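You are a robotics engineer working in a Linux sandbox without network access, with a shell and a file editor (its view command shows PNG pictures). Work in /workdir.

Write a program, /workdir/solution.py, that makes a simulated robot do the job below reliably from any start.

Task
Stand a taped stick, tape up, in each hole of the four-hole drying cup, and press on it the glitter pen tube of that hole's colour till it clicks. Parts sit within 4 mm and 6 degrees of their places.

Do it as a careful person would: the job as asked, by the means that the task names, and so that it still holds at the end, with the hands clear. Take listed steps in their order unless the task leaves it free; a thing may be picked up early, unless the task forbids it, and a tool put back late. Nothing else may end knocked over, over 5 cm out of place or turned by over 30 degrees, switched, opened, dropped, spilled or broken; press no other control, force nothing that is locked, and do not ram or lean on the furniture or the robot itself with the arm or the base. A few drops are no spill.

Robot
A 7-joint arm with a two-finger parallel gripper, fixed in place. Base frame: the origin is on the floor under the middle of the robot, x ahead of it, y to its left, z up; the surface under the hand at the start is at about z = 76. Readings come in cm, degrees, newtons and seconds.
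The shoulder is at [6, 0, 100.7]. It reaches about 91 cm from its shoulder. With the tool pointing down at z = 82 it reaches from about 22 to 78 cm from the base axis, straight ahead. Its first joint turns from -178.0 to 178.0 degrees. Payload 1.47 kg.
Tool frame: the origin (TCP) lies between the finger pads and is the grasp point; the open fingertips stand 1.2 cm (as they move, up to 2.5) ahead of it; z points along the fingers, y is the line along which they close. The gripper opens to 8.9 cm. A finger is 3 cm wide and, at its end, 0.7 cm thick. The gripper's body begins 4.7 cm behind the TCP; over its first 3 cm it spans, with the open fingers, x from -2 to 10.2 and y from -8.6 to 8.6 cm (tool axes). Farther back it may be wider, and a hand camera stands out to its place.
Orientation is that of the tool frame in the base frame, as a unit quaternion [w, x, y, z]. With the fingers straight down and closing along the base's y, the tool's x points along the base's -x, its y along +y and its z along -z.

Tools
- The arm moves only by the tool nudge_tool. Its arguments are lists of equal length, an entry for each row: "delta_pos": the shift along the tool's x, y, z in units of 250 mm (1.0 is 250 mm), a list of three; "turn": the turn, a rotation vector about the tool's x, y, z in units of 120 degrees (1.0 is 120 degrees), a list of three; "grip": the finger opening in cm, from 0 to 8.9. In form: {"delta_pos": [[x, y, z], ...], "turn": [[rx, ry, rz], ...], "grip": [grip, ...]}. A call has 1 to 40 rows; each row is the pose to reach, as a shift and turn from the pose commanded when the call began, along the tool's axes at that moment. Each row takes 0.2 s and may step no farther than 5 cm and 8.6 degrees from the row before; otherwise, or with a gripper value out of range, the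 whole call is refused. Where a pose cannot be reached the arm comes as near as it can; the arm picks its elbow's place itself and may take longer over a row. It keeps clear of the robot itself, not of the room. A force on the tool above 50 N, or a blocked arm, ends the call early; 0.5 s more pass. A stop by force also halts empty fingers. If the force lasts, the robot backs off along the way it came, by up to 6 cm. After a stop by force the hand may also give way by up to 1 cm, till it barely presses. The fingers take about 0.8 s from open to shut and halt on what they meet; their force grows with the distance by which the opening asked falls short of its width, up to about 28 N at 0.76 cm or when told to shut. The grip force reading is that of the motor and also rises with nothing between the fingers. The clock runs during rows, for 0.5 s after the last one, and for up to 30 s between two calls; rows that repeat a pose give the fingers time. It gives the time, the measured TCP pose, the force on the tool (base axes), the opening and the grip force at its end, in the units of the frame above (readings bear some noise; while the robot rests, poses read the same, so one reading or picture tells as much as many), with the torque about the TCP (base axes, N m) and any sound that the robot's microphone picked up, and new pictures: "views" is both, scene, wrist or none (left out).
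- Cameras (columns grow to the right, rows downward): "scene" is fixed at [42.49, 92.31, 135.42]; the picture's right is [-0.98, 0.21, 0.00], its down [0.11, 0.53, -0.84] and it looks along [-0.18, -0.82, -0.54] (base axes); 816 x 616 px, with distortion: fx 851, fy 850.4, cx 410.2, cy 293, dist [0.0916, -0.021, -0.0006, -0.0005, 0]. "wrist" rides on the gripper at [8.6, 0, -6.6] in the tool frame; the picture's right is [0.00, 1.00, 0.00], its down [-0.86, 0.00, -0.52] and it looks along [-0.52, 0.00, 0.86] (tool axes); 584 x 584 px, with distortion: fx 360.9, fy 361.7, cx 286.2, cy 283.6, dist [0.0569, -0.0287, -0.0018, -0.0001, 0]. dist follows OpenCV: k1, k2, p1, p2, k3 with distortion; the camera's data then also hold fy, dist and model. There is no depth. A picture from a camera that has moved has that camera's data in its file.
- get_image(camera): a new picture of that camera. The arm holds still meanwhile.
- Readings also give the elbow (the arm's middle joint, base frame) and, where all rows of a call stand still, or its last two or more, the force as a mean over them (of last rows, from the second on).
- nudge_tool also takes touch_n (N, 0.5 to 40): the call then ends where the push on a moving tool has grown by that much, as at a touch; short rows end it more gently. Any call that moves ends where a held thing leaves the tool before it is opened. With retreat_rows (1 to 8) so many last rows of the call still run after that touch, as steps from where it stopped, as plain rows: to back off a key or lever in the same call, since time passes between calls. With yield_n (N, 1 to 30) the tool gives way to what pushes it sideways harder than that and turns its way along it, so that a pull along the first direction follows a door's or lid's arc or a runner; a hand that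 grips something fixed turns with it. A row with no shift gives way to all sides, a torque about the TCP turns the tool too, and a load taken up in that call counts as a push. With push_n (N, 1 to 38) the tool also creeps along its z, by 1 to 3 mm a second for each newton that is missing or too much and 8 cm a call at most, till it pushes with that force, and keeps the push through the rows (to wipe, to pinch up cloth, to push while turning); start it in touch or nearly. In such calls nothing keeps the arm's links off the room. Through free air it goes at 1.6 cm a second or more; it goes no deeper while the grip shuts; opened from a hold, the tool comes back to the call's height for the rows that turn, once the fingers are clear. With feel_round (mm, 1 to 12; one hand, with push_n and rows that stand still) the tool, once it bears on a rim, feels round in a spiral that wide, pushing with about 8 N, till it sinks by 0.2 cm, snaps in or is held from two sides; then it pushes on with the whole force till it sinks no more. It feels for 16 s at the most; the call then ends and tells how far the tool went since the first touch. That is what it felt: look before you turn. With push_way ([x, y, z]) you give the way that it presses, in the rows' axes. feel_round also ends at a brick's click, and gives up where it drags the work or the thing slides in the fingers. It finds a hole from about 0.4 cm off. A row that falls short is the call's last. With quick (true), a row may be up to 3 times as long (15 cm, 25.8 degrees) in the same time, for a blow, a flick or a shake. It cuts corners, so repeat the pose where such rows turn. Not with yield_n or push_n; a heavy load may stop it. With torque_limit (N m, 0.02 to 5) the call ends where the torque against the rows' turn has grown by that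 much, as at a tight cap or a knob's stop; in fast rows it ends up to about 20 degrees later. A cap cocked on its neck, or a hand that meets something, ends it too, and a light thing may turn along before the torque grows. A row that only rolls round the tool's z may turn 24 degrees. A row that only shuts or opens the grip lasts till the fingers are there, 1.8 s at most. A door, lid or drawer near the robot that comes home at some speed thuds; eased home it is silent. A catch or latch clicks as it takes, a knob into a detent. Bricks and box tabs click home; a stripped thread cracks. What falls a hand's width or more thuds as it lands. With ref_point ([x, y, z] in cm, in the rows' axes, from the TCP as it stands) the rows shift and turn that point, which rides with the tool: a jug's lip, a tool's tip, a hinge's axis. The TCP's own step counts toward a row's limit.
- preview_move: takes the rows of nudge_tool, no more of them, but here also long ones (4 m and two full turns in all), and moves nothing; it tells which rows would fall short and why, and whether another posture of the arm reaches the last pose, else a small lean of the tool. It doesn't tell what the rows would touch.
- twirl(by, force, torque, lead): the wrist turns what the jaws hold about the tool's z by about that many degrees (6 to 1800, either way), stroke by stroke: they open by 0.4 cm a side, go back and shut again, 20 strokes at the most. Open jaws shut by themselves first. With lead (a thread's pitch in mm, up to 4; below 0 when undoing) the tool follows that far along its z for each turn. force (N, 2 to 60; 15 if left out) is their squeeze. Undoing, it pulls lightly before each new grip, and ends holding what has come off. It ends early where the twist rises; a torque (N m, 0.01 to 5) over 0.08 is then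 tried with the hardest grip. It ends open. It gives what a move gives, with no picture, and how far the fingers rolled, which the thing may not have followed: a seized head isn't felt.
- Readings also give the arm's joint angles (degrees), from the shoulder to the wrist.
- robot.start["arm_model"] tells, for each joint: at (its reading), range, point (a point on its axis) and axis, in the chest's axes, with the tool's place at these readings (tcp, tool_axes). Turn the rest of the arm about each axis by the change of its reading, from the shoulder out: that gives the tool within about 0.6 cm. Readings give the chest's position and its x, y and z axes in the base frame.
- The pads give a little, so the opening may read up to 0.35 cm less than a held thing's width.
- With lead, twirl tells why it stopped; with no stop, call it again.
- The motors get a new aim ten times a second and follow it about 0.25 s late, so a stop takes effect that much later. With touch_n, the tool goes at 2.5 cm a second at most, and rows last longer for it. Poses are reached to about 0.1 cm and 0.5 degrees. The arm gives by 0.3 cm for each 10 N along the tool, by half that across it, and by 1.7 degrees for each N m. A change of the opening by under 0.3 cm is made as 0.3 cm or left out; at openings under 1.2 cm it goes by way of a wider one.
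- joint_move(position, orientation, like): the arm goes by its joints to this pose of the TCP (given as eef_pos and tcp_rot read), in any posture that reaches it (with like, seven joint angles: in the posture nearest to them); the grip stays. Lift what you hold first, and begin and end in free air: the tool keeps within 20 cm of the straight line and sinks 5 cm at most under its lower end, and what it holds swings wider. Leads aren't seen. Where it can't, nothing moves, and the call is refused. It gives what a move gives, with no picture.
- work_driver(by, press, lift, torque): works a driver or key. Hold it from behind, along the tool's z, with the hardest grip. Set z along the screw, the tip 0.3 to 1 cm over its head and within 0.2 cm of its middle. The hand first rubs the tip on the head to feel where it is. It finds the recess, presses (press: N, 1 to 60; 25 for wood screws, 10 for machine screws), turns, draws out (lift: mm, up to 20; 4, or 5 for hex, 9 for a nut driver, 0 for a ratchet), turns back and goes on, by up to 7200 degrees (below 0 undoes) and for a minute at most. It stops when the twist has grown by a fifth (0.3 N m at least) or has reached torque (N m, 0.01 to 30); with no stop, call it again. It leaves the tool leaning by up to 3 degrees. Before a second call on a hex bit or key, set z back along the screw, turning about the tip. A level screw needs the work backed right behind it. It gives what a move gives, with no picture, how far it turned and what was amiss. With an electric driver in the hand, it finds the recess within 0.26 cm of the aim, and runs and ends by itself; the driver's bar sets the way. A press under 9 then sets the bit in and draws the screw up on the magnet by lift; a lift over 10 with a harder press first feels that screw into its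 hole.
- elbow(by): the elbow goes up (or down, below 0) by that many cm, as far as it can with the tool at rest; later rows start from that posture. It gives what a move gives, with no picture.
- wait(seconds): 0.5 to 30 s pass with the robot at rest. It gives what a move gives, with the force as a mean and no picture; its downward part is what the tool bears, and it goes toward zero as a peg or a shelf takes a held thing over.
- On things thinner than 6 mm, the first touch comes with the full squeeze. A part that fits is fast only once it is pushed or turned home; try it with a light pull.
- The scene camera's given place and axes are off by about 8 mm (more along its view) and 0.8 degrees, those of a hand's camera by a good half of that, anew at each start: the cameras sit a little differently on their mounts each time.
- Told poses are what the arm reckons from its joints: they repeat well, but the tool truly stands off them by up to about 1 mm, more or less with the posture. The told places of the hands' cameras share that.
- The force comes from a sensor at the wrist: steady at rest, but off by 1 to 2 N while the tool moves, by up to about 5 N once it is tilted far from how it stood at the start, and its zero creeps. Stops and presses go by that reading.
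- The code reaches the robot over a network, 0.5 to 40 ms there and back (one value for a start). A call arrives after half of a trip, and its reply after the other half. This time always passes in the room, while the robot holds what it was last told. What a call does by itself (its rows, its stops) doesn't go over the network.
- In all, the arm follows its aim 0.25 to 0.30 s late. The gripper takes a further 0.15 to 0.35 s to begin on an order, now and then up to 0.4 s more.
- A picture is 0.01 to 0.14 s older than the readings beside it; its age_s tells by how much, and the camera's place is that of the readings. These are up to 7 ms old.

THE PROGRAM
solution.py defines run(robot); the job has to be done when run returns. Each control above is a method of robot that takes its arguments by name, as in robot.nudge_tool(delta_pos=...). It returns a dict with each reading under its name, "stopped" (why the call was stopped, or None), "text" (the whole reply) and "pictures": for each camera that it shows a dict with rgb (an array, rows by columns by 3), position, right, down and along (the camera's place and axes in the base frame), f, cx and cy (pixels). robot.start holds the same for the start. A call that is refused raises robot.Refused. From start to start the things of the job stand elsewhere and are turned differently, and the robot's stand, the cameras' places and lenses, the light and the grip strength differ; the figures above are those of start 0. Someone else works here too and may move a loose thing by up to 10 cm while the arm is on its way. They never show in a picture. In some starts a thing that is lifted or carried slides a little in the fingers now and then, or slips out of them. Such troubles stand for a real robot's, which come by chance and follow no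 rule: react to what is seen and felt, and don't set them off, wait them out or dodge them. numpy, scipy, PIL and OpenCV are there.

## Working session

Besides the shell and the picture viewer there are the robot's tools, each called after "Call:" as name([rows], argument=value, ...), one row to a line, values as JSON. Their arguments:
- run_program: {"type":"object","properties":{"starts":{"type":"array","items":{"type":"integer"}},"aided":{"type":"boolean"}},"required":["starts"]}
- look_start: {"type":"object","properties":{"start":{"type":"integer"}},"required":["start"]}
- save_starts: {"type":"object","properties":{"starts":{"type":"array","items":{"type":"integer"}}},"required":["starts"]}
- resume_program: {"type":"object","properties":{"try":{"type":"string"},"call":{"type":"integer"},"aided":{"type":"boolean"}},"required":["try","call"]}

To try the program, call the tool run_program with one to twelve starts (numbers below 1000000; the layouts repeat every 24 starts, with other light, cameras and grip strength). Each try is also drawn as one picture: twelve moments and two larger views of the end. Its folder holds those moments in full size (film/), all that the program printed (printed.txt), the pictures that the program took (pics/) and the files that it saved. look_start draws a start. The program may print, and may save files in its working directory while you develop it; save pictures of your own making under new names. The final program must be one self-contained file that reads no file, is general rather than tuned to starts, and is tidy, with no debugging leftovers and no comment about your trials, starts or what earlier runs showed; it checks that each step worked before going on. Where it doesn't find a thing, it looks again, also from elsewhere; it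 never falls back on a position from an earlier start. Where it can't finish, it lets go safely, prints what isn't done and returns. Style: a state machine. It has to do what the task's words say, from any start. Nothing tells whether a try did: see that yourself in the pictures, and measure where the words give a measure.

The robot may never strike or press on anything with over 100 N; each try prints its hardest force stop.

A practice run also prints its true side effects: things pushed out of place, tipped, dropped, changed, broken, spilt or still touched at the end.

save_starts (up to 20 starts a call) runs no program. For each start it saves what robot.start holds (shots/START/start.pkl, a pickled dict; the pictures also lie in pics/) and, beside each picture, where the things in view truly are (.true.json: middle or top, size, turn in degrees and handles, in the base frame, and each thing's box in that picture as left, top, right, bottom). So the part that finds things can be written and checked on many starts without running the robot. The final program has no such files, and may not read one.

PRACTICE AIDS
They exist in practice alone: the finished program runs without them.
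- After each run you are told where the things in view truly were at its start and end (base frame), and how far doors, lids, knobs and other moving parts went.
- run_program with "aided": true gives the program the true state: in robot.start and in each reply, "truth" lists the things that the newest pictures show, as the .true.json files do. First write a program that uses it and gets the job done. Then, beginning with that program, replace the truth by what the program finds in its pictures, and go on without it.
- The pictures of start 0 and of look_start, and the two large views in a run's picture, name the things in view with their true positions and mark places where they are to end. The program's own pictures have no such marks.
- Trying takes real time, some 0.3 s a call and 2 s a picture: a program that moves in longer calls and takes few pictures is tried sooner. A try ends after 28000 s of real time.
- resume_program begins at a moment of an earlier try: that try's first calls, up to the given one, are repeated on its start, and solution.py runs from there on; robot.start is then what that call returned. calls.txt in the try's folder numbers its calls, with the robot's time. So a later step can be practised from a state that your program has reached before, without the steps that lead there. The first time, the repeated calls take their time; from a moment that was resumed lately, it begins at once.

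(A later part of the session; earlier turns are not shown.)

Call:
run_program(starts=[112,113,114,115,116,117,118,119,120,121,122,123])

```text
start 112: the program ran to its end; ended at 450 s after 283 calls; force stops 0; side effects: none; picture: runs/035_start112/film.png
truly, at the start (base frame, cm): four-hole drying cup middle [56.0, 39.7, 81.6], turned -8.0 degrees; taped stick middle [32.7, 50.9, 84.8], turned -40.0 degrees; taped stick middle [35.9, 48.2, 84.8], turned -40.0 degrees; taped stick middle [39.1, 45.4, 84.8], turned -40.0 degrees; taped stick middle [42.3, 42.7, 84.8], turned -40.0 degrees; glitter pen tube middle [72.3, 24.3, 84.8], turned -26.0 degrees; glitter pen tube middle [64.7, 28.0, 84.8], turned -26.0 degrees; glitter pen tube middle [76.0, 22.4, 84.8], turned -26.0 degrees; glitter pen tube middle [68.5, 26.1, 84.8], turned -26.0 degrees; stick block middle [37.5, 46.8, 77.8], turned -40.0 degrees; peg block middle [70.4, 25.2, 78.3], turned -26.0 degrees
truly, at the end (base frame, cm): four-hole drying cup middle [56.0, 39.7, 81.6], turned -7.0 degrees; taped stick middle [53.6, 37.9, 86.4], turned -64.0 degrees; taped stick middle [54.1, 42.0, 86.4], turned -78.0 degrees; taped stick middle [57.7, 37.3, 86.4], turned -73.0 degrees; taped stick middle [58.2, 41.4, 86.4], turned -69.0 degrees; glitter pen tube middle [54.1, 42.0, 98.7], turned 55.0 degrees; glitter pen tube middle [58.2, 41.4, 98.7], turned 1.0 degrees; glitter pen tube middle [57.7, 37.3, 98.7], turned 23.0 degrees; glitter pen tube middle [53.6, 37.9, 98.7], turned 5.0 degrees; stick block middle [37.5, 46.8, 77.8], turned -40.0 degrees
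truly, parts that move: scale tare button slides from 0 (shut) to 2 (open) mm: -0 at the start, -0 to -0 on the way, -0 at the end; bottle tip cap turns from 0 (shut) to 100 (open) degrees: 72 at the start, 72 to 72 on the way, 72 at the end
All four sticks stand in the cup with their tubes on.

start 113: the program ran to its end; ended at 451 s after 281 calls; force stops 0; side effects: none; picture: runs/035_start113/film.png
truly, at the start (base frame, cm): four-hole drying cup middle [51.3, 35.1, 81.6], turned 94.0 degrees; taped stick middle [30.0, 46.6, 84.8], turned -40.0 degrees; taped stick middle [33.2, 44.0, 84.8], turned -40.0 degrees; taped stick middle [36.4, 41.3, 84.8], turned -40.0 degrees; taped stick middle [39.7, 38.6, 84.8], turned -40.0 degrees; glitter pen tube middle [69.7, 16.3, 84.8], turned -51.0 degrees; glitter pen tube middle [64.4, 22.8, 84.8], turned -51.0 degrees; glitter pen tube middle [72.3, 13.0, 84.8], turned -51.0 degrees; glitter pen tube middle [67.0, 19.5, 84.8], turned -51.0 degrees; stick block middle [34.8, 42.6, 77.8], turned -40.0 degrees
truly, at the end (base frame, cm): four-hole drying cup middle [51.3, 35.1, 81.6], turned 94.0 degrees; taped stick middle [49.3, 32.9, 86.4], turned -66.0 degrees; taped stick middle [49.0, 36.9, 86.4], turned -71.0 degrees; taped stick middle [53.4, 33.2, 86.4], turned -71.0 degrees; taped stick middle [53.1, 37.2, 86.4], turned -81.0 degrees; glitter pen tube middle [49.3, 32.9, 98.7], turned 1.0 degrees; glitter pen tube middle [49.0, 36.9, 98.7], turned 28.0 degrees; glitter pen tube middle [53.1, 37.2, 98.7], turned -83.0 degrees; glitter pen tube middle [53.4, 33.2, 98.7], turned 56.0 degrees; stick block middle [34.9, 42.6, 77.8], turned -40.0 degrees
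truly, parts that move: scale tare button slides from 0 (shut) to 2 (open) mm: -0 at the start, -0 to -0 on the way, -0 at the end
All four sticks stand in the cup with their tubes on.

start 114: the program ran to its end; ended at 447 s after 284 calls; force stops 0; side effects: none; picture: runs/035_start114/film.png
truly, at the start (base frame, cm): four-hole drying cup middle [48.2, 47.8, 81.6], turned -84.0 degrees; taped stick middle [25.6, 58.0, 84.8], turned -42.0 degrees; taped stick middle [28.7, 55.2, 84.8], turned -42.0 degrees; taped stick middle [31.9, 52.4, 84.8], turned -42.0 degrees; taped stick middle [35.0, 49.6, 84.8], turned -42.0 degrees; glitter pen tube middle [64.5, 27.8, 84.8], turned -36.0 degrees; glitter pen tube middle [57.7, 32.7, 84.8], turned -36.0 degrees; glitter pen tube middle [67.9, 25.3, 84.8], turned -36.0 degrees; glitter pen tube middle [61.1, 30.3, 84.8], turned -36.0 degrees; peg block middle [62.8, 29.0, 78.3], turned -36.0 degrees
truly, at the end (base frame, cm): four-hole drying cup middle [48.2, 47.8, 81.6], turned -84.0 degrees; taped stick middle [46.3, 45.5, 86.4], turned -63.0 degrees; taped stick middle [45.8, 49.6, 86.4], turned -73.0 degrees; taped stick middle [50.3, 46.0, 86.4], turned -75.0 degrees; taped stick middle [49.9, 50.0, 86.4], turned -67.0 degrees; glitter pen tube middle [49.9, 50.0, 98.7], turned 47.0 degrees; glitter pen tube middle [50.3, 46.0, 98.7], turned 8.0 degrees; glitter pen tube middle [46.3, 45.5, 98.7], turned -25.0 degrees; glitter pen tube middle [45.8, 49.6, 98.7], turned -88.0 degrees; stick block middle [30.3, 53.8, 77.8], turned -42.0 degrees
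truly, parts that move: scale tare button slides from 0 (shut) to 2 (open) mm: -0 at the start, -0 to -0 on the way, -0 at the end
All four sticks stand in the cup with their tubes on.

start 115: the program ran to its end; ended at 452 s after 282 calls; force stops 0; side effects: none; picture: runs/035_start115/film.png
truly, at the start (base frame, cm): four-hole drying cup middle [44.8, 43.3, 81.6], turned 166.0 degrees; taped stick middle [32.1, 64.5, 84.8], turned -60.0 degrees; taped stick middle [34.2, 60.9, 84.8], turned -60.0 degrees; taped stick middle [36.3, 57.3, 84.8], turned -60.0 degrees; taped stick middle [38.4, 53.6, 84.8], turned -60.0 degrees; glitter pen tube middle [61.2, 27.1, 84.8], turned -37.0 degrees; glitter pen tube middle [54.4, 32.1, 84.8], turned -37.0 degrees; glitter pen tube middle [64.5, 24.6, 84.8], turned -37.0 degrees; glitter pen tube middle [57.8, 29.6, 84.8], turned -37.0 degrees
truly, at the end (base frame, cm): four-hole drying cup middle [44.8, 43.3, 81.6], turned 166.0 degrees; taped stick middle [42.3, 41.7, 86.4], turned -80.0 degrees; taped stick middle [43.3, 45.7, 86.4], turned -114.0 degrees; taped stick middle [46.3, 40.7, 86.4], turned -78.0 degrees; taped stick middle [47.3, 44.7, 86.4], turned -70.0 degrees; glitter pen tube middle [46.3, 40.7, 98.7], turned -3.0 degrees; glitter pen tube middle [42.3, 41.8, 98.7], turned -23.0 degrees; glitter pen tube middle [43.3, 45.7, 98.7], turned -68.0 degrees; glitter pen tube middle [47.3, 44.7, 98.7], turned 43.0 degrees; stick block middle [35.2, 59.1, 77.8], turned -60.0 degrees
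truly, parts that move: scale tare button slides from 0 (shut) to 2 (open) mm: -0 at the start, -0 to -0 on the way, -0 at the end
All four sticks stand in the cup with their tubes on.

start 116: the program ran to its end; ended at 439 s after 280 calls; force stops 0; side effects: none; picture: runs/035_start116/film.png
truly, at the start (base frame, cm): four-hole drying cup middle [47.1, 50.1, 81.6], turned -78.0 degrees; taped stick middle [30.4, 68.6, 84.8], turned -71.0 degrees; taped stick middle [31.8, 64.7, 84.8], turned -71.0 degrees; taped stick middle [33.2, 60.7, 84.8], turned -71.0 degrees; taped stick middle [34.6, 56.7, 84.8], turned -71.0 degrees; glitter pen tube middle [57.9, 32.6, 84.8], turned -38.0 degrees; glitter pen tube middle [51.3, 37.8, 84.8], turned -38.0 degrees; glitter pen tube middle [61.2, 30.0, 84.8], turned -38.0 degrees; glitter pen tube middle [54.6, 35.2, 84.8], turned -38.0 degrees; peg block middle [56.2, 33.9, 78.3], turned -38.0 degrees
truly, at the end (base frame, cm): four-hole drying cup middle [47.1, 50.1, 81.6], turned -78.0 degrees; taped stick middle [45.4, 47.6, 86.4], turned -90.0 degrees; taped stick middle [44.6, 51.6, 86.4], turned -101.0 degrees; taped stick middle [49.4, 48.4, 86.4], turned -88.0 degrees; taped stick middle [48.6, 52.4, 86.4], turned -83.0 degrees; glitter pen tube middle [48.6, 52.4, 98.7], turned 41.0 degrees; glitter pen tube middle [49.4, 48.4, 98.7], turned 1.0 degrees; glitter pen tube middle [45.5, 47.6, 98.7], turned -32.0 degrees; glitter pen tube middle [44.6, 51.6, 98.7], turned -126.0 degrees; stick block middle [32.5, 62.7, 77.8], turned -71.0 degrees; peg block middle [56.3, 33.9, 78.3], turned -38.0 degrees
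truly, parts that move: scale tare button slides from 0 (shut) to 2 (open) mm: -0 at the start, -0 to -0 on the way, -0 at the end
All four sticks stand in the cup with their tubes on.

start 117: the program ran to its end; ended at 446 s after 281 calls; force stops 0; side effects: none; picture: runs/035_start117/film.png
truly, at the start (base frame, cm): four-hole drying cup middle [45.3, 48.9, 81.6], turned 113.0 degrees; taped stick middle [32.1, 68.0, 84.8], turned -69.0 degrees; taped stick middle [33.6, 64.1, 84.8], turned -69.0 degrees; taped stick middle [35.1, 60.2, 84.8], turned -69.0 degrees; taped stick middle [36.6, 56.3, 84.8], turned -69.0 degrees; glitter pen tube middle [55.3, 30.6, 84.8], turned -34.0 degrees; glitter pen tube middle [48.3, 35.3, 84.8], turned -34.0 degrees; glitter pen tube middle [58.7, 28.2, 84.8], turned -34.0 degrees; glitter pen tube middle [51.8, 33.0, 84.8], turned -34.0 degrees; peg block middle [53.5, 31.8, 78.3], turned -34.0 degrees
truly, at the end (base frame, cm): four-hole drying cup middle [45.3, 48.9, 81.6], turned 113.0 degrees; taped stick middle [42.5, 50.0, 86.4], turned -130.0 degrees; taped stick middle [44.2, 46.2, 86.4], turned -86.0 degrees; taped stick middle [46.3, 51.5, 86.4], turned -126.0 degrees; taped stick middle [48.0, 47.8, 86.4], turned -82.0 degrees; glitter pen tube middle [44.3, 46.2, 98.7], turned -17.0 degrees; glitter pen tube middle [42.5, 50.0, 98.7], turned 8.0 degrees; glitter pen tube middle [46.3, 51.6, 98.7], turned -100.0 degrees; glitter pen tube middle [48.0, 47.8, 98.7], turned 69.0 degrees; stick block middle [34.3, 62.2, 77.8], turned -69.0 degrees; peg block middle [53.6, 31.8, 78.3], turned -34.0 degrees
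truly, parts that move: scale tare button slides from 0 (shut) to 2 (open) mm: -0 at the start, -0 to -0 on the way, -0 at the end
All four sticks stand in the cup with their tubes on.

start 118: the program ran to its end; ended at 448 s after 283 calls; force stops 0; side effects: none; picture: runs/035_start118/film.png
truly, at the start (base frame, cm): four-hole drying cup middle [60.4, 40.5, 81.6], turned -116.0 degrees; taped stick middle [43.9, 56.1, 84.8], turned -27.0 degrees; taped stick middle [47.7, 54.2, 84.8], turned -27.0 degrees; taped stick middle [51.4, 52.3, 84.8], turned -27.0 degrees; taped stick middle [55.1, 50.4, 84.8], turned -27.0 degrees; glitter pen tube middle [70.4, 20.8, 84.8], turned -21.0 degrees; glitter pen tube middle [62.6, 23.9, 84.8], turned -21.0 degrees; glitter pen tube middle [74.3, 19.3, 84.8], turned -21.0 degrees; glitter pen tube middle [66.5, 22.4, 84.8], turned -21.0 degrees; stick block middle [49.5, 53.3, 77.8], turned -27.0 degrees
truly, at the end (base frame, cm): four-hole drying cup middle [60.4, 40.5, 81.6], turned -116.0 degrees; taped stick middle [57.6, 39.6, 86.4], turned -45.0 degrees; taped stick middle [59.4, 43.3, 86.4], turned -99.0 degrees; taped stick middle [61.3, 37.7, 86.4], turned -87.0 degrees; taped stick middle [63.1, 41.4, 86.4], turned -82.0 degrees; glitter pen tube middle [63.1, 41.4, 98.7], turned 27.0 degrees; glitter pen tube middle [61.3, 37.7, 98.7], turned 5.0 degrees; glitter pen tube middle [57.6, 39.6, 98.7], turned 0.0 degrees; glitter pen tube middle [59.4, 43.3, 98.7], turned -77.0 degrees; stick block middle [49.5, 53.3, 77.8], turned -27.0 degrees
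truly, parts that move: scale tare button slides from 0 (shut) to 2 (open) mm: -0 at the start, -0 to -0 on the way, -0 at the end
All four sticks stand in the cup with their tubes on.

start 119: the program ran to its end; ended at 450 s after 281 calls; force stops 0; side effects: none; picture: runs/035_start119/film.png
truly, at the start (base frame, cm): four-hole drying cup middle [50.8, 43.8, 81.6], turned -24.0 degrees; taped stick middle [35.5, 61.4, 84.8], turned -16.0 degrees; taped stick middle [39.5, 60.3, 84.8], turned -16.0 degrees; taped stick middle [43.6, 59.1, 84.8], turned -16.0 degrees; taped stick middle [47.6, 57.9, 84.8], turned -16.0 degrees; glitter pen tube middle [63.0, 29.3, 84.8], turned -27.0 degrees; glitter pen tube middle [55.5, 33.1, 84.8], turned -27.0 degrees; glitter pen tube middle [66.8, 27.4, 84.8], turned -27.0 degrees; glitter pen tube middle [59.3, 31.2, 84.8], turned -27.0 degrees; peg block middle [61.2, 30.2, 78.3], turned -27.0 degrees; stick block middle [41.5, 59.7, 77.8], turned -16.0 degrees; wooden coaster middle [62.9, 56.6, 76.4], turned -50.0 degrees
truly, at the end (base frame, cm): four-hole drying cup middle [50.8, 43.8, 81.6], turned -24.0 degrees; taped stick middle [48.0, 42.7, 86.4], turned -34.0 degrees; taped stick middle [49.7, 46.5, 86.4], turned -120.0 degrees; taped stick middle [51.8, 41.1, 86.4], turned -76.0 degrees; taped stick middle [53.4, 44.9, 86.4], turned -71.0 degrees; glitter pen tube middle [49.7, 46.5, 98.7], turned 38.0 degrees; glitter pen tube middle [53.4, 44.9, 98.7], turned 73.0 degrees; glitter pen tube middle [51.8, 41.1, 98.7], turned 36.0 degrees; glitter pen tube middle [48.0, 42.7, 98.7], turned -13.0 degrees; stick block middle [41.5, 59.7, 77.8], turned -16.0 degrees; peg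 block middle [61.1, 30.2, 78.3], turned -27.0 degrees
truly, parts that move: scale tare button slides from 0 (shut) to 2 (open) mm: -0 at the start, -0 to -0 on the way, -0 at the end
All four sticks stand in the cup with their tubes on.

start 120: the program ran to its end; ended at 436 s after 281 calls; force stops 0; side effects: none; picture: runs/035_start120/film.png
truly, at the start (base frame, cm): four-hole drying cup middle [39.2, 40.5, 81.6], turned -112.0 degrees; taped stick middle [17.6, 50.7, 84.8], turned -46.0 degrees; taped stick middle [20.5, 47.7, 84.8], turned -46.0 degrees; taped stick middle [23.4, 44.7, 84.8], turned -46.0 degrees; taped stick middle [26.4, 41.7, 84.8], turned -46.0 degrees; glitter pen tube middle [50.6, 23.3, 84.8], turned -33.0 degrees; glitter pen tube middle [43.6, 27.9, 84.8], turned -33.0 degrees; glitter pen tube middle [54.2, 21.0, 84.8], turned -33.0 degrees; glitter pen tube middle [47.1, 25.6, 84.8], turned -33.0 degrees; peg block middle [48.9, 24.4, 78.3], turned -33.0 degrees
truly, at the end (base frame, cm): four-hole drying cup middle [39.2, 40.5, 81.6], turned -112.0 degrees; taped stick middle [36.5, 39.3, 86.4], turned -71.0 degrees; taped stick middle [40.3, 37.7, 86.4], turned -71.0 degrees; taped stick middle [38.0, 43.1, 86.4], turned -60.0 degrees; taped stick middle [41.9, 41.6, 86.4], turned -60.0 degrees; glitter pen tube middle [41.9, 41.6, 98.7], turned 79.0 degrees; glitter pen tube middle [40.4, 37.7, 98.7], turned 23.0 degrees; glitter pen tube middle [36.5, 39.3, 98.7], turned -5.0 degrees; glitter pen tube middle [38.0, 43.1, 98.7], turned 49.0 degrees; stick block middle [22.0, 46.2, 77.8], turned -46.0 degrees; peg block middle [48.9, 24.4, 78.3], turned -33.0 degrees
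truly, parts that move: scale tare button slides from 0 (shut) to 2 (open) mm: -0 at the start, -0 to -0 on the way, -0 at the end
All four sticks stand in the cup with their tubes on.

start 121: the program ran to its end; ended at 438 s after 291 calls; force stops 0; side effects: none; picture: runs/035_start121/film.png
truly, at the start (base frame, cm): four-hole drying cup middle [45.3, 29.7, 81.6], turned -100.0 degrees; taped stick middle [28.4, 46.9, 84.8], turned -56.0 degrees; taped stick middle [30.8, 43.4, 84.8], turned -56.0 degrees; taped stick middle [33.1, 39.9, 84.8], turned -56.0 degrees; taped stick middle [35.5, 36.5, 84.8], turned -56.0 degrees; glitter pen tube middle [64.4, 14.2, 84.8], turned -21.0 degrees; glitter pen tube middle [56.5, 17.3, 84.8], turned -21.0 degrees; glitter pen tube middle [68.3, 12.7, 84.8], turned -21.0 degrees; glitter pen tube middle [60.5, 15.7, 84.8], turned -21.0 degrees; peg block middle [62.4, 15.0, 78.3], turned -21.0 degrees
truly, at the end (base frame, cm): four-hole drying cup middle [45.3, 29.7, 81.6], turned -100.0 degrees; taped stick middle [42.9, 28.0, 86.4], turned -84.0 degrees; taped stick middle [43.6, 32.0, 86.4], turned -90.0 degrees; taped stick middle [47.6, 31.3, 86.4], turned -68.0 degrees; glitter pen tube middle [47.6, 31.3, 98.7], turned 33.0 degrees; glitter pen tube middle [47.0, 27.3, 98.7], turned 24.0 degrees; glitter pen tube middle [42.9, 28.0, 98.7], turned 19.0 degrees; glitter pen tube middle [43.6, 32.0, 98.7], turned -56.0 degrees; stick block middle [32.0, 41.7, 77.8], turned -56.0 degrees
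truly, parts that move: scale tare button slides from 0 (shut) to 2 (open) mm: -0 at the start, -0 to -0 on the way, -0 at the end
All four sticks stand in the cup with their tubes on.

start 122: the program ran to its end; ended at 441 s after 277 calls; force stops 0; side effects: none; picture: runs/035_start122/film.png
truly, at the start (base frame, cm): four-hole drying cup middle [49.1, 33.6, 81.6], turned 13.0 degrees; taped stick middle [36.2, 53.9, 84.8], turned -71.0 degrees; taped stick middle [37.6, 49.9, 84.8], turned -71.0 degrees; taped stick middle [39.0, 45.9, 84.8], turned -71.0 degrees; taped stick middle [40.4, 42.0, 84.8], turned -71.0 degrees; glitter pen tube middle [65.5, 19.2, 84.8], turned -68.0 degrees; glitter pen tube middle [62.3, 27.0, 84.8], turned -68.0 degrees; glitter pen tube middle [67.1, 15.3, 84.8], turned -68.0 degrees; glitter pen tube middle [63.9, 23.1, 84.8], turned -68.0 degrees
truly, at the end (base frame, cm): four-hole drying cup middle [49.1, 33.6, 81.6], turned 13.0 degrees; taped stick middle [46.5, 35.1, 86.4], turned -135.0 degrees; taped stick middle [47.5, 31.1, 86.4], turned -93.0 degrees; taped stick middle [50.5, 36.0, 86.4], turned -132.0 degrees; taped stick middle [51.5, 32.1, 86.4], turned -86.0 degrees; glitter pen tube middle [46.5, 35.1, 98.7], turned 16.0 degrees; glitter pen tube middle [50.5, 36.0, 98.7], turned -25.0 degrees; glitter pen tube middle [51.5, 32.1, 98.7], turned -2.0 degrees; glitter pen tube middle [47.5, 31.1, 98.7], turned -53.0 degrees; stick block middle [38.3, 47.9, 77.8], turned -70.0 degrees
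truly, parts that move: scale tare button slides from 0 (shut) to 2 (open) mm: -0 at the start, -0 to -0 on the way, -0 at the end
All four sticks stand in the cup with their tubes on.

start 123: the program ran to its end; ended at 439 s after 281 calls; force stops 0; side effects: none; picture: runs/035_start123/film.png
truly, at the start (base frame, cm): four-hole drying cup middle [54.8, 45.6, 81.6], turned 167.0 degrees; taped stick middle [34.7, 57.9, 84.8], turned -47.0 degrees; taped stick middle [37.6, 54.9, 84.8], turned -47.0 degrees; taped stick middle [40.4, 51.8, 84.8], turned -47.0 degrees; taped stick middle [43.3, 48.7, 84.8], turned -47.0 degrees; glitter pen tube middle [70.1, 26.1, 84.8], turned -32.0 degrees; glitter pen tube middle [62.9, 30.5, 84.8], turned -32.0 degrees; glitter pen tube middle [73.6, 23.9, 84.8], turned -32.0 degrees; glitter pen tube middle [66.5, 28.3, 84.8], turned -32.0 degrees
truly, at the end (base frame, cm): four-hole drying cup middle [54.8, 45.6, 81.6], turned 167.0 degrees; taped stick middle [52.3, 44.0, 86.4], turned -66.0 degrees; taped stick middle [53.2, 48.0, 86.4], turned -107.0 degrees; taped stick middle [56.2, 43.1, 86.4], turned -78.0 degrees; taped stick middle [57.1, 47.1, 86.4], turned -71.0 degrees; glitter pen tube middle [56.2, 43.1, 98.7], turned 2.0 degrees; glitter pen tube middle [52.3, 44.0, 98.7], turned -47.0 degrees; glitter pen tube middle [53.2, 48.0, 98.7], turned -65.0 degrees; glitter pen tube middle [57.1, 47.1, 98.7], turned 31.0 degrees; stick block middle [39.0, 53.3, 77.8], turned -47.0 degrees
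truly, parts that move: scale tare button slides from 0 (shut) to 2 (open) mm: -0 at the start, -0 to -0 on the way, -0 at the end
All four sticks stand in the cup with their tubes on.
```

```bash
cd /workdir && ls runs/035_start121 runs/035_start121/pics | head -20; ls runs/035_start121/pics | tail -4; cat > tmp/endsheet.py <<'E'
import sys,glob,json,re,numpy as np,cv2
T=[]
for d in sorted(glob.glob('/workdir/runs/%s_start*'%sys.argv[1])):
    f=sorted(glob.glob(d+'/pics/*_wrist.png'))[-3]
    im=cv2.imread(f)[40:440,142:442]; im=cv2.resize(im,(240,320),interpolation=cv2.INTER_AREA)
    cv2.putText(im,d.split('start')[1],(4,18),0,.6,(255,255,255),2); T.append(im)
while len(T)%6: T.append(T[0]*0)
cv2.imwrite('/workdir/tmp/v.png',np.vstack([np.hstack(T[i:i+6]) for i in range(0,len(T),6)]))
E
python tmp/endsheet.py 035
```

```text
runs/035_start121:
calls.txt
film
film.png
pics
printed.txt
solution.py

runs/035_start121/pics:
000_scene.json
000_scene.png
000_wrist.json
000_wrist.png
005_wrist.json
005_wrist.png
007_wrist.json
007_wrist.png
011_wrist.json
011_wrist.png
014_wrist.json
331_wrist.json
331_wrist.png
333_wrist.json
333_wrist.png
```

View /workdir/tmp/v.png

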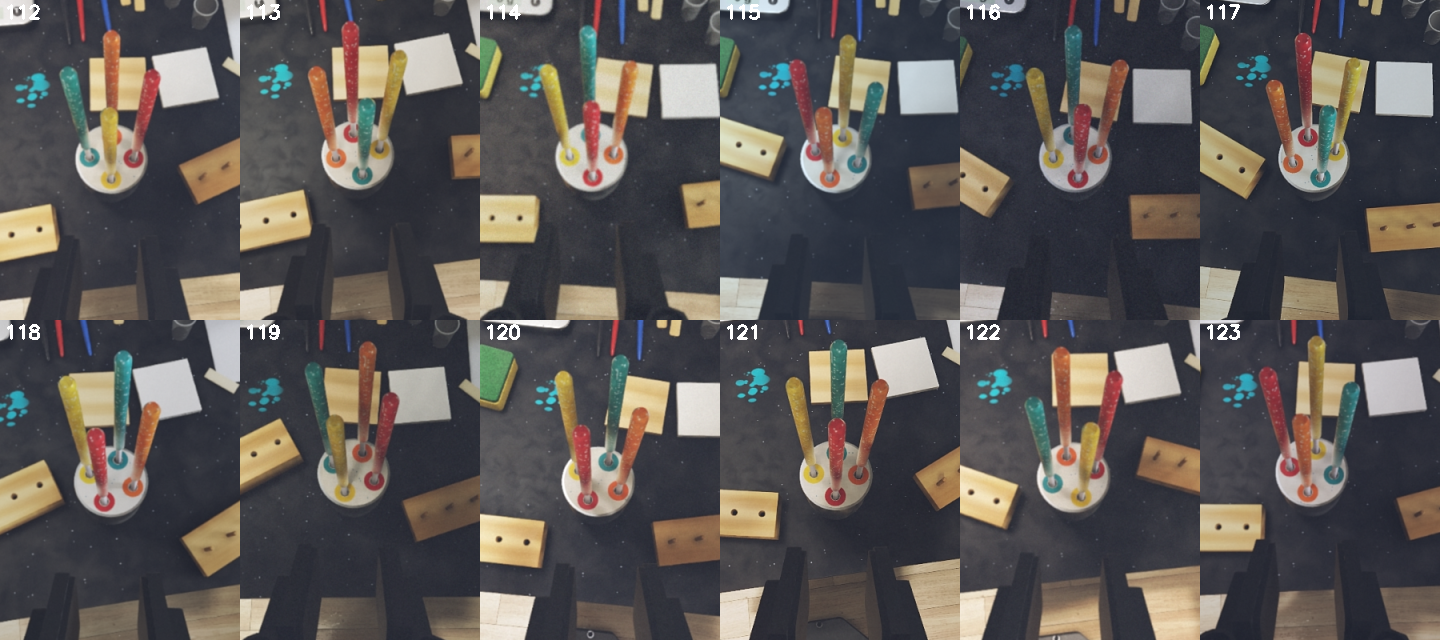

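Call:
run_program(starts=[124,125,126,127,128,129,130,131,132,133,134,135])

```text
start 124: the program ran to its end; ended at 484 s after 296 calls; force stops 0; side effects: none; picture: runs/036_start124/film.png
truly, at the start (base frame, cm): four-hole drying cup middle [58.0, 39.8, 81.6], turned 106.0 degrees; taped stick middle [36.5, 51.2, 84.8], turned -24.0 degrees; taped stick middle [40.3, 49.5, 84.8], turned -24.0 degrees; taped stick middle [44.2, 47.8, 84.8], turned -24.0 degrees; taped stick middle [48.0, 46.2, 84.8], turned -24.0 degrees; glitter pen tube middle [64.9, 17.4, 84.8], turned -65.0 degrees; glitter pen tube middle [61.3, 25.0, 84.8], turned -65.0 degrees; glitter pen tube middle [66.7, 13.6, 84.8], turned -65.0 degrees; glitter pen tube middle [63.1, 21.2, 84.8], turned -65.0 degrees; stick block middle [42.3, 48.7, 77.8], turned -24.0 degrees
truly, at the end (base frame, cm): four-hole drying cup middle [58.0, 39.9, 81.6], turned 107.0 degrees; taped stick middle [56.6, 37.3, 86.4], turned 2.0 degrees; taped stick middle [55.4, 41.2, 86.4], turned -68.0 degrees; taped stick middle [60.6, 38.5, 86.4], turned -85.0 degrees; taped stick middle [59.4, 42.4, 86.4], turned -75.0 degrees; glitter pen tube middle [56.6, 37.3, 98.7], turned 0.0 degrees; glitter pen tube middle [55.4, 41.2, 98.7], turned -49.0 degrees; glitter pen tube middle [59.4, 42.4, 98.7], turned -113.0 degrees; glitter pen tube middle [60.6, 38.5, 98.7], turned 71.0 degrees; stick block middle [42.2, 48.7, 77.8], turned -24.0 degrees
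truly, parts that move: scale tare button slides from 0 (shut) to 2 (open) mm: -0 at the start, -0 to -0 on the way, -0 at the end
INSERT: the part did not go in
All four sticks stand in the cup with their tubes on.

start 125: the program ran to its end; ended at 448 s after 291 calls; force stops 0; side effects: none; picture: runs/036_start125/film.png
truly, at the start (base frame, cm): four-hole drying cup middle [40.1, 36.5, 81.6], turned -131.0 degrees; taped stick middle [23.0, 54.0, 84.8], turned -23.0 degrees; taped stick middle [26.9, 52.4, 84.8], turned -23.0 degrees; taped stick middle [30.7, 50.7, 84.8], turned -23.0 degrees; taped stick middle [34.6, 49.0, 84.8], turned -23.0 degrees; glitter pen tube middle [59.4, 25.5, 84.8], turned -55.0 degrees; glitter pen tube middle [54.5, 32.3, 84.8], turned -55.0 degrees; glitter pen tube middle [61.8, 22.0, 84.8], turned -55.0 degrees; glitter pen tube middle [57.0, 28.9, 84.8], turned -55.0 degrees; stick block middle [28.8, 51.6, 77.8], turned -23.0 degrees
truly, at the end (base frame, cm): four-hole drying cup middle [40.1, 36.5, 81.6], turned -131.0 degrees; taped stick middle [37.1, 36.3, 86.4], turned -62.0 degrees; taped stick middle [40.2, 33.6, 86.4], turned -77.0 degrees; taped stick middle [39.8, 39.4, 86.4], turned -82.0 degrees; taped stick middle [42.9, 36.7, 86.4], turned -67.0 degrees; glitter pen tube middle [42.9, 36.7, 98.7], turned 9.0 degrees; glitter pen tube middle [40.2, 33.7, 98.7], turned -14.0 degrees; glitter pen tube middle [37.1, 36.3, 98.7], turned -26.0 degrees; glitter pen tube middle [39.8, 39.4, 98.7], turned 41.0 degrees; stick block middle [28.8, 51.6, 77.8], turned -23.0 degrees
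truly, parts that move: scale tare button slides from 0 (shut) to 2 (open) mm: -0 at the start, -0 to -0 on the way, -0 at the end
All four sticks stand in the cup with their tubes on.

start 126: the program ran to its end; ended at 453 s after 284 calls; force stops 0; side effects: none; picture: runs/036_start126/film.png
truly, at the start (base frame, cm): four-hole drying cup middle [53.1, 35.7, 81.6], turned 161.0 degrees; taped stick middle [38.9, 55.9, 84.8], turned -63.0 degrees; taped stick middle [40.8, 52.2, 84.8], turned -63.0 degrees; taped stick middle [42.8, 48.4, 84.8], turned -63.0 degrees; taped stick middle [44.7, 44.7, 84.8], turned -63.0 degrees; glitter pen tube middle [74.2, 25.2, 84.8], turned -32.0 degrees; glitter pen tube middle [67.1, 29.7, 84.8], turned -32.0 degrees; glitter pen tube middle [77.8, 23.0, 84.8], turned -32.0 degrees; glitter pen tube middle [70.7, 27.5, 84.8], turned -32.0 degrees; stick block middle [41.8, 50.3, 77.8], turned -63.0 degrees
truly, at the end (base frame, cm): four-hole drying cup middle [53.1, 35.7, 81.6], turned 161.0 degrees; taped stick middle [50.5, 34.4, 86.4], turned -85.0 degrees; taped stick middle [51.8, 38.3, 86.4], turned -109.0 degrees; taped stick middle [54.4, 33.1, 86.4], turned -81.0 degrees; taped stick middle [55.7, 37.0, 86.4], turned -73.0 degrees; glitter pen tube middle [54.4, 33.1, 98.7], turned -3.0 degrees; glitter pen tube middle [50.6, 34.4, 98.7], turned -65.0 degrees; glitter pen tube middle [51.8, 38.3, 98.7], turned 20.0 degrees; glitter pen tube middle [55.7, 37.0, 98.7], turned 27.0 degrees; stick block middle [42.0, 50.1, 77.8], turned -63.0 degrees
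truly, parts that move: scale tare button slides from 0 (shut) to 2 (open) mm: -0 at the start, -0 to -0 on the way, -0 at the end
All four sticks stand in the cup with their tubes on.

start 127: the program ran to its end; ended at 452 s after 286 calls; force stops 0; side effects: none; picture: runs/036_start127/film.png
truly, at the start (base frame, cm): four-hole drying cup middle [45.7, 35.5, 81.6], turned 71.0 degrees; taped stick middle [30.6, 52.6, 84.8], turned -46.0 degrees; taped stick middle [33.6, 49.6, 84.8], turned -46.0 degrees; taped stick middle [36.5, 46.6, 84.8], turned -46.0 degrees; taped stick middle [39.5, 43.6, 84.8], turned -46.0 degrees; glitter pen tube middle [64.5, 17.7, 84.8], turned -32.0 degrees; glitter pen tube middle [57.4, 22.2, 84.8], turned -32.0 degrees; glitter pen tube middle [68.1, 15.4, 84.8], turned -32.0 degrees; glitter pen tube middle [61.0, 19.9, 84.8], turned -32.0 degrees; stick block middle [35.0, 48.1, 77.8], turned -46.0 degrees
truly, at the end (base frame, cm): four-hole drying cup middle [45.7, 35.5, 81.6], turned 71.0 degrees; taped stick middle [43.1, 34.1, 86.4], turned -67.0 degrees; taped stick middle [44.3, 38.0, 86.4], turned -107.0 degrees; taped stick middle [46.9, 32.8, 86.4], turned -79.0 degrees; taped stick middle [48.2, 36.7, 86.4], turned -71.0 degrees; glitter pen tube middle [43.1, 34.2, 98.7], turned -7.0 degrees; glitter pen tube middle [44.3, 38.0, 98.7], turned 19.0 degrees; glitter pen tube middle [48.2, 36.7, 98.7], turned -80.0 degrees; glitter pen tube middle [46.9, 32.8, 98.7], turned 31.0 degrees; stick block middle [35.0, 48.1, 77.8], turned -46.0 degrees
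truly, parts that move: scale tare button slides from 0 (shut) to 2 (open) mm: -0 at the start, -0 to -0 on the way, -0 at the end
All four sticks stand in the cup with their tubes on.

start 128: the program ran to its end; ended at 432 s after 281 calls; force stops 0; side effects: none; picture: runs/036_start128/film.png
truly, at the start (base frame, cm): four-hole drying cup middle [46.7, 46.6, 81.6], turned 169.0 degrees; taped stick middle [27.0, 60.5, 84.8], turned -40.0 degrees; taped stick middle [30.2, 57.9, 84.8], turned -40.0 degrees; taped stick middle [33.4, 55.2, 84.8], turned -40.0 degrees; taped stick middle [36.7, 52.5, 84.8], turned -40.0 degrees; glitter pen tube middle [65.0, 36.1, 84.8], turned -23.0 degrees; glitter pen tube middle [57.3, 39.4, 84.8], turned -23.0 degrees; glitter pen tube middle [68.9, 34.5, 84.8], turned -23.0 degrees; glitter pen tube middle [61.1, 37.8, 84.8], turned -23.0 degrees; stick block middle [31.8, 56.5, 77.8], turned -40.0 degrees
truly, at the end (base frame, cm): four-hole drying cup middle [46.7, 46.6, 81.6], turned 169.0 degrees; taped stick middle [44.3, 45.0, 86.4], turned -60.0 degrees; taped stick middle [45.0, 49.0, 86.4], turned -101.0 degrees; taped stick middle [48.3, 44.2, 86.4], turned -72.0 degrees; taped stick middle [49.1, 48.2, 86.4], turned -64.0 degrees; glitter pen tube middle [48.3, 44.2, 98.7], turned 7.0 degrees; glitter pen tube middle [44.3, 45.0, 98.7], turned -11.0 degrees; glitter pen tube middle [45.0, 49.0, 98.7], turned -60.0 degrees; glitter pen tube middle [49.1, 48.2, 98.7], turned 37.0 degrees; stick block middle [31.8, 56.5, 77.8], turned -39.0 degrees
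truly, parts that move: scale tare button slides from 0 (shut) to 2 (open) mm: -0 at the start, -0 to -0 on the way, -0 at the end
All four sticks stand in the cup with their tubes on.

start 129: the program ran to its end; ended at 529 s after 332 calls; force stops 0; side effects: none; picture: runs/036_start129/film.png
truly, at the start (base frame, cm): four-hole drying cup middle [50.5, 49.4, 81.6], turned -157.0 degrees; taped stick middle [27.5, 54.4, 84.8], turned -46.0 degrees; taped stick middle [30.5, 51.4, 84.8], turned -46.0 degrees; taped stick middle [33.4, 48.3, 84.8], turned -46.0 degrees; taped stick middle [36.3, 45.3, 84.8], turned -46.0 degrees; glitter pen tube middle [67.7, 29.9, 84.8], turned -24.0 degrees; glitter pen tube middle [60.0, 33.3, 84.8], turned -24.0 degrees; glitter pen tube middle [71.6, 28.2, 84.8], turned -24.0 degrees; glitter pen tube middle [63.9, 31.6, 84.8], turned -24.0 degrees; stick block middle [31.9, 49.8, 77.8], turned -46.0 degrees
truly, at the end (base frame, cm): four-hole drying cup middle [50.5, 49.4, 81.6], turned -157.0 degrees; taped stick middle [49.4, 46.7, 86.4], turned -66.0 degrees; taped stick middle [47.8, 50.5, 86.4], turned -57.0 degrees; taped stick middle [53.2, 48.4, 86.4], turned -76.0 degrees; taped stick middle [51.6, 52.1, 86.4], turned -56.0 degrees; glitter pen tube middle [53.2, 48.4, 98.7], turned 41.0 degrees; glitter pen tube middle [49.5, 46.8, 98.7], turned -36.0 degrees; glitter pen tube middle [47.8, 50.5, 98.7], turned 33.0 degrees; glitter pen tube middle [51.6, 52.1, 98.7], turned 78.0 degrees; stick block middle [32.0, 49.8, 77.8], turned -46.0 degrees
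truly, parts that move: scale tare button slides from 0 (shut) to 2 (open) mm: -0 at the start, -0 to -0 on the way, -0 at the end
The part has shifted in the fingers.
The part has shifted in the fingers.
CARRY: the part slipped out of the fingers
All four sticks stand in the cup with their tubes on.

start 130: the program ran to its end; ended at 448 s after 291 calls; force stops 0; side effects: none; picture: runs/036_start130/film.png
truly, at the start (base frame, cm): four-hole drying cup middle [37.6, 37.8, 81.6], turned -81.0 degrees; taped stick middle [35.6, 57.7, 84.8], turned -48.0 degrees; taped stick middle [38.4, 54.6, 84.8], turned -48.0 degrees; taped stick middle [41.2, 51.5, 84.8], turned -48.0 degrees; taped stick middle [44.1, 48.4, 84.8], turned -48.0 degrees; glitter pen tube middle [56.3, 24.2, 84.8], turned -62.0 degrees; glitter pen tube middle [52.4, 31.6, 84.8], turned -62.0 degrees; glitter pen tube middle [58.3, 20.5, 84.8], turned -62.0 degrees; glitter pen tube middle [54.3, 27.9, 84.8], turned -62.0 degrees; stick block middle [39.8, 53.1, 77.8], turned -48.0 degrees
truly, at the end (base frame, cm): four-hole drying cup middle [37.6, 37.8, 81.6], turned -81.0 degrees; taped stick middle [35.8, 35.4, 86.4], turned -60.0 degrees; taped stick middle [35.1, 39.5, 86.4], turned -69.0 degrees; taped stick middle [39.8, 36.1, 86.4], turned -72.0 degrees; taped stick middle [39.2, 40.1, 86.4], turned -52.0 degrees; glitter pen tube middle [39.2, 40.1, 98.7], turned 38.0 degrees; glitter pen tube middle [39.8, 36.1, 98.7], turned -20.0 degrees; glitter pen tube middle [35.8, 35.5, 98.7], turned -48.0 degrees; glitter pen tube middle [35.1, 39.5, 98.7], turned -71.0 degrees; stick block middle [39.8, 53.1, 77.8], turned -48.0 degrees
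truly, parts that move: scale tare button slides from 0 (shut) to 2 (open) mm: -0 at the start, -0 to -0 on the way, -0 at the end
All four sticks stand in the cup with their tubes on.

start 131: the program ran to its end; ended at 475 s after 286 calls; force stops 0; side effects: none; picture: runs/036_start131/film.png
truly, at the start (base frame, cm): four-hole drying cup middle [46.2, 39.6, 81.6], turned 124.0 degrees; taped stick middle [30.3, 53.7, 84.8], turned -11.0 degrees; taped stick middle [34.4, 53.0, 84.8], turned -11.0 degrees; taped stick middle [38.6, 52.2, 84.8], turned -11.0 degrees; taped stick middle [42.7, 51.4, 84.8], turned -11.0 degrees; glitter pen tube middle [59.9, 25.7, 84.8], turned -55.0 degrees; glitter pen tube middle [55.1, 32.6, 84.8], turned -55.0 degrees; glitter pen tube middle [62.3, 22.3, 84.8], turned -55.0 degrees; glitter pen tube middle [57.5, 29.1, 84.8], turned -55.0 degrees; peg block middle [58.7, 27.4, 78.3], turned -55.0 degrees
truly, at the end (base frame, cm): four-hole drying cup middle [46.2, 39.6, 81.6], turned 124.0 degrees; taped stick middle [43.3, 40.1, 86.4], turned -59.0 degrees; taped stick middle [45.7, 36.7, 86.4], turned -74.0 degrees; taped stick middle [46.7, 42.4, 86.4], turned -96.0 degrees; taped stick middle [49.1, 39.1, 86.4], turned -65.0 degrees; glitter pen tube middle [45.7, 36.7, 98.7], turned -21.0 degrees; glitter pen tube middle [43.3, 40.1, 98.7], turned -41.0 degrees; glitter pen tube middle [46.7, 42.4, 98.7], turned -104.0 degrees; glitter pen tube middle [49.1, 39.1, 98.7], turned -118.0 degrees; stick block middle [36.5, 52.5, 77.8], turned -11.0 degrees
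truly, parts that move: scale tare button slides from 0 (shut) to 2 (open) mm: -0 at the start, -0 to -0 on the way, -0 at the end
All four sticks stand in the cup with their tubes on.

start 132: the program ran to its end; ended at 430 s after 279 calls; force stops 0; side effects: none; picture: runs/036_start132/film.png
truly, at the start (base frame, cm): four-hole drying cup middle [44.2, 45.5, 81.6], turned 144.0 degrees; taped stick middle [19.7, 59.5, 84.8], turned -33.0 degrees; taped stick middle [23.3, 57.3, 84.8], turned -33.0 degrees; taped stick middle [26.8, 55.0, 84.8], turned -33.0 degrees; taped stick middle [30.3, 52.7, 84.8], turned -33.0 degrees; glitter pen tube middle [45.9, 27.1, 84.8], turned -41.0 degrees; glitter pen tube middle [39.6, 32.6, 84.8], turned -41.0 degrees; glitter pen tube middle [49.1, 24.3, 84.8], turned -41.0 degrees; glitter pen tube middle [42.8, 29.8, 84.8], turned -41.0 degrees; peg block middle [44.3, 28.5, 78.3], turned -41.0 degrees
truly, at the end (base frame, cm): four-hole drying cup middle [44.2, 45.5, 81.6], turned 144.0 degrees; taped stick middle [41.2, 45.0, 86.4], turned -73.0 degrees; taped stick middle [44.6, 42.6, 86.4], turned -73.0 degrees; taped stick middle [43.6, 48.3, 86.4], turned -78.0 degrees; taped stick middle [47.0, 45.9, 86.4], turned -63.0 degrees; glitter pen tube middle [44.6, 42.7, 98.7], turned 3.0 degrees; glitter pen tube middle [41.2, 45.0, 98.7], turned -33.0 degrees; glitter pen tube middle [43.6, 48.3, 98.7], turned -63.0 degrees; glitter pen tube middle [47.0, 45.9, 98.7], turned 74.0 degrees; stick block middle [25.0, 56.1, 77.8], turned -32.0 degrees; peg block middle [44.3, 28.4, 78.3], turned -41.0 degrees
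truly, parts that move: scale tare button slides from 0 (shut) to 2 (open) mm: -0 at the start, -0 to -0 on the way, -0 at the end
All four sticks stand in the cup with their tubes on.

start 133: the program ran to its end; ended at 481 s after 299 calls; force stops 0; side effects: none; picture: runs/036_start133/film.png
truly, at the start (base frame, cm): four-hole drying cup middle [54.5, 40.3, 81.6], turned -113.0 degrees; taped stick middle [42.3, 60.4, 84.8], turned -58.0 degrees; taped stick middle [44.5, 56.8, 84.8], turned -58.0 degrees; taped stick middle [46.7, 53.3, 84.8], turned -58.0 degrees; taped stick middle [49.0, 49.7, 84.8], turned -58.0 degrees; glitter pen tube middle [66.9, 17.2, 84.8], turned -78.0 degrees; glitter pen tube middle [65.1, 25.4, 84.8], turned -78.0 degrees; glitter pen tube middle [67.8, 13.1, 84.8], turned -78.0 degrees; glitter pen tube middle [66.0, 21.3, 84.8], turned -78.0 degrees; peg block middle [66.4, 19.3, 78.3], turned -78.0 degrees
truly, at the end (base frame, cm): four-hole drying cup middle [54.5, 40.3, 81.6], turned -113.0 degrees; taped stick middle [51.8, 39.2, 86.4], turned -75.0 degrees; taped stick middle [53.4, 42.9, 86.4], turned -99.0 degrees; taped stick middle [55.6, 37.5, 86.4], turned -73.0 degrees; taped stick middle [57.1, 41.3, 86.4], turned -68.0 degrees; glitter pen tube middle [57.1, 41.3, 98.7], turned -130.0 degrees; glitter pen tube middle [55.6, 37.5, 98.7], turned -50.0 degrees; glitter pen tube middle [51.8, 39.2, 98.7], turned -49.0 degrees; glitter pen tube middle [53.4, 42.9, 98.7], turned -114.0 degrees; stick block middle [45.6, 55.0, 77.8], turned -58.0 degrees
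truly, parts that move: scale tare button slides from 0 (shut) to 2 (open) mm: -0 at the start, -0 to -0 on the way, -0 at the end
INSERT: the part did not go in
All four sticks stand in the cup with their tubes on.

start 134: the program ran to its end; ended at 443 s after 281 calls; force stops 0; side effects: none; picture: runs/036_start134/film.png
truly, at the start (base frame, cm): four-hole drying cup middle [55.9, 31.5, 81.6], turned 50.0 degrees; taped stick middle [36.1, 45.8, 84.8], turned -33.0 degrees; taped stick middle [39.6, 43.5, 84.8], turned -33.0 degrees; taped stick middle [43.1, 41.2, 84.8], turned -33.0 degrees; taped stick middle [46.6, 38.9, 84.8], turned -33.0 degrees; glitter pen tube middle [73.8, 15.2, 84.8], turned -70.0 degrees; glitter pen tube middle [70.9, 23.1, 84.8], turned -70.0 degrees; glitter pen tube middle [75.2, 11.2, 84.8], turned -70.0 degrees; glitter pen tube middle [72.3, 19.1, 84.8], turned -70.0 degrees; stick block middle [41.3, 42.3, 77.8], turned -33.0 degrees
truly, at the end (base frame, cm): four-hole drying cup middle [55.9, 31.5, 81.6], turned 50.0 degrees; taped stick middle [53.0, 31.2, 86.4], turned -56.0 degrees; taped stick middle [56.2, 28.7, 86.4], turned -85.0 degrees; taped stick middle [55.6, 34.4, 86.4], turned -76.0 degrees; taped stick middle [58.8, 31.7, 86.4], turned -76.0 degrees; glitter pen tube middle [53.0, 31.2, 98.7], turned -79.0 degrees; glitter pen tube middle [55.6, 34.4, 98.7], turned 4.0 degrees; glitter pen tube middle [58.8, 31.7, 98.7], turned -48.0 degrees; glitter pen tube middle [56.2, 28.8, 98.7], turned -11.0 degrees; stick block middle [41.3, 42.3, 77.8], turned -33.0 degrees
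truly, parts that move: scale tare button slides from 0 (shut) to 2 (open) mm: -0 at the start, -0 to -0 on the way, -0 at the end
All four sticks stand in the cup with their tubes on.

start 135: the program ran to its end; ended at 435 s after 283 calls; force stops 0; side effects: none; picture: runs/036_start135/film.png
truly, at the start (base frame, cm): four-hole drying cup middle [52.4, 34.8, 81.6], turned 55.0 degrees; taped stick middle [33.2, 52.9, 84.8], turned -46.0 degrees; taped stick middle [36.1, 49.8, 84.8], turned -46.0 degrees; taped stick middle [39.0, 46.8, 84.8], turned -46.0 degrees; taped stick middle [42.0, 43.8, 84.8], turned -46.0 degrees; glitter pen tube middle [64.7, 21.2, 84.8], turned -14.0 degrees; glitter pen tube middle [56.6, 23.3, 84.8], turned -14.0 degrees; glitter pen tube middle [68.8, 20.1, 84.8], turned -14.0 degrees; glitter pen tube middle [60.6, 22.2, 84.8], turned -14.0 degrees; stick block middle [37.6, 48.3, 77.8], turned -46.0 degrees
truly, at the end (base frame, cm): four-hole drying cup middle [52.4, 34.8, 81.6], turned 55.0 degrees; taped stick middle [49.5, 34.2, 86.4], turned -70.0 degrees; taped stick middle [52.9, 31.9, 86.4], turned -86.0 degrees; taped stick middle [51.9, 37.6, 86.4], turned -76.0 degrees; taped stick middle [55.3, 35.3, 86.4], turned -74.0 degrees; glitter pen tube middle [49.5, 34.2, 98.7], turned -86.0 degrees; glitter pen tube middle [51.9, 37.6, 98.7], turned 15.0 degrees; glitter pen tube middle [55.3, 35.3, 98.7], turned 78.0 degrees; glitter pen tube middle [52.9, 31.9, 98.7], turned 43.0 degrees; stick block middle [37.6, 48.3, 77.8], turned -46.0 degrees
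truly, parts that move: scale tare button slides from 0 (shut) to 2 (open) mm: -0 at the start, -0 to -0 on the way, -0 at the end
All four sticks stand in the cup with their tubes on.
```

```bash
cd /workdir && cmp solution.py final_035.py && echo same && python tmp/endsheet.py 036 && ls -la tmp/v.png && ls runs | tail -5
```

```text
same
-rw-r--r-- 1 agent agent 1342792 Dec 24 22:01 tmp/v.png
036_start131
036_start132
036_start133
036_start134
036_start135
```

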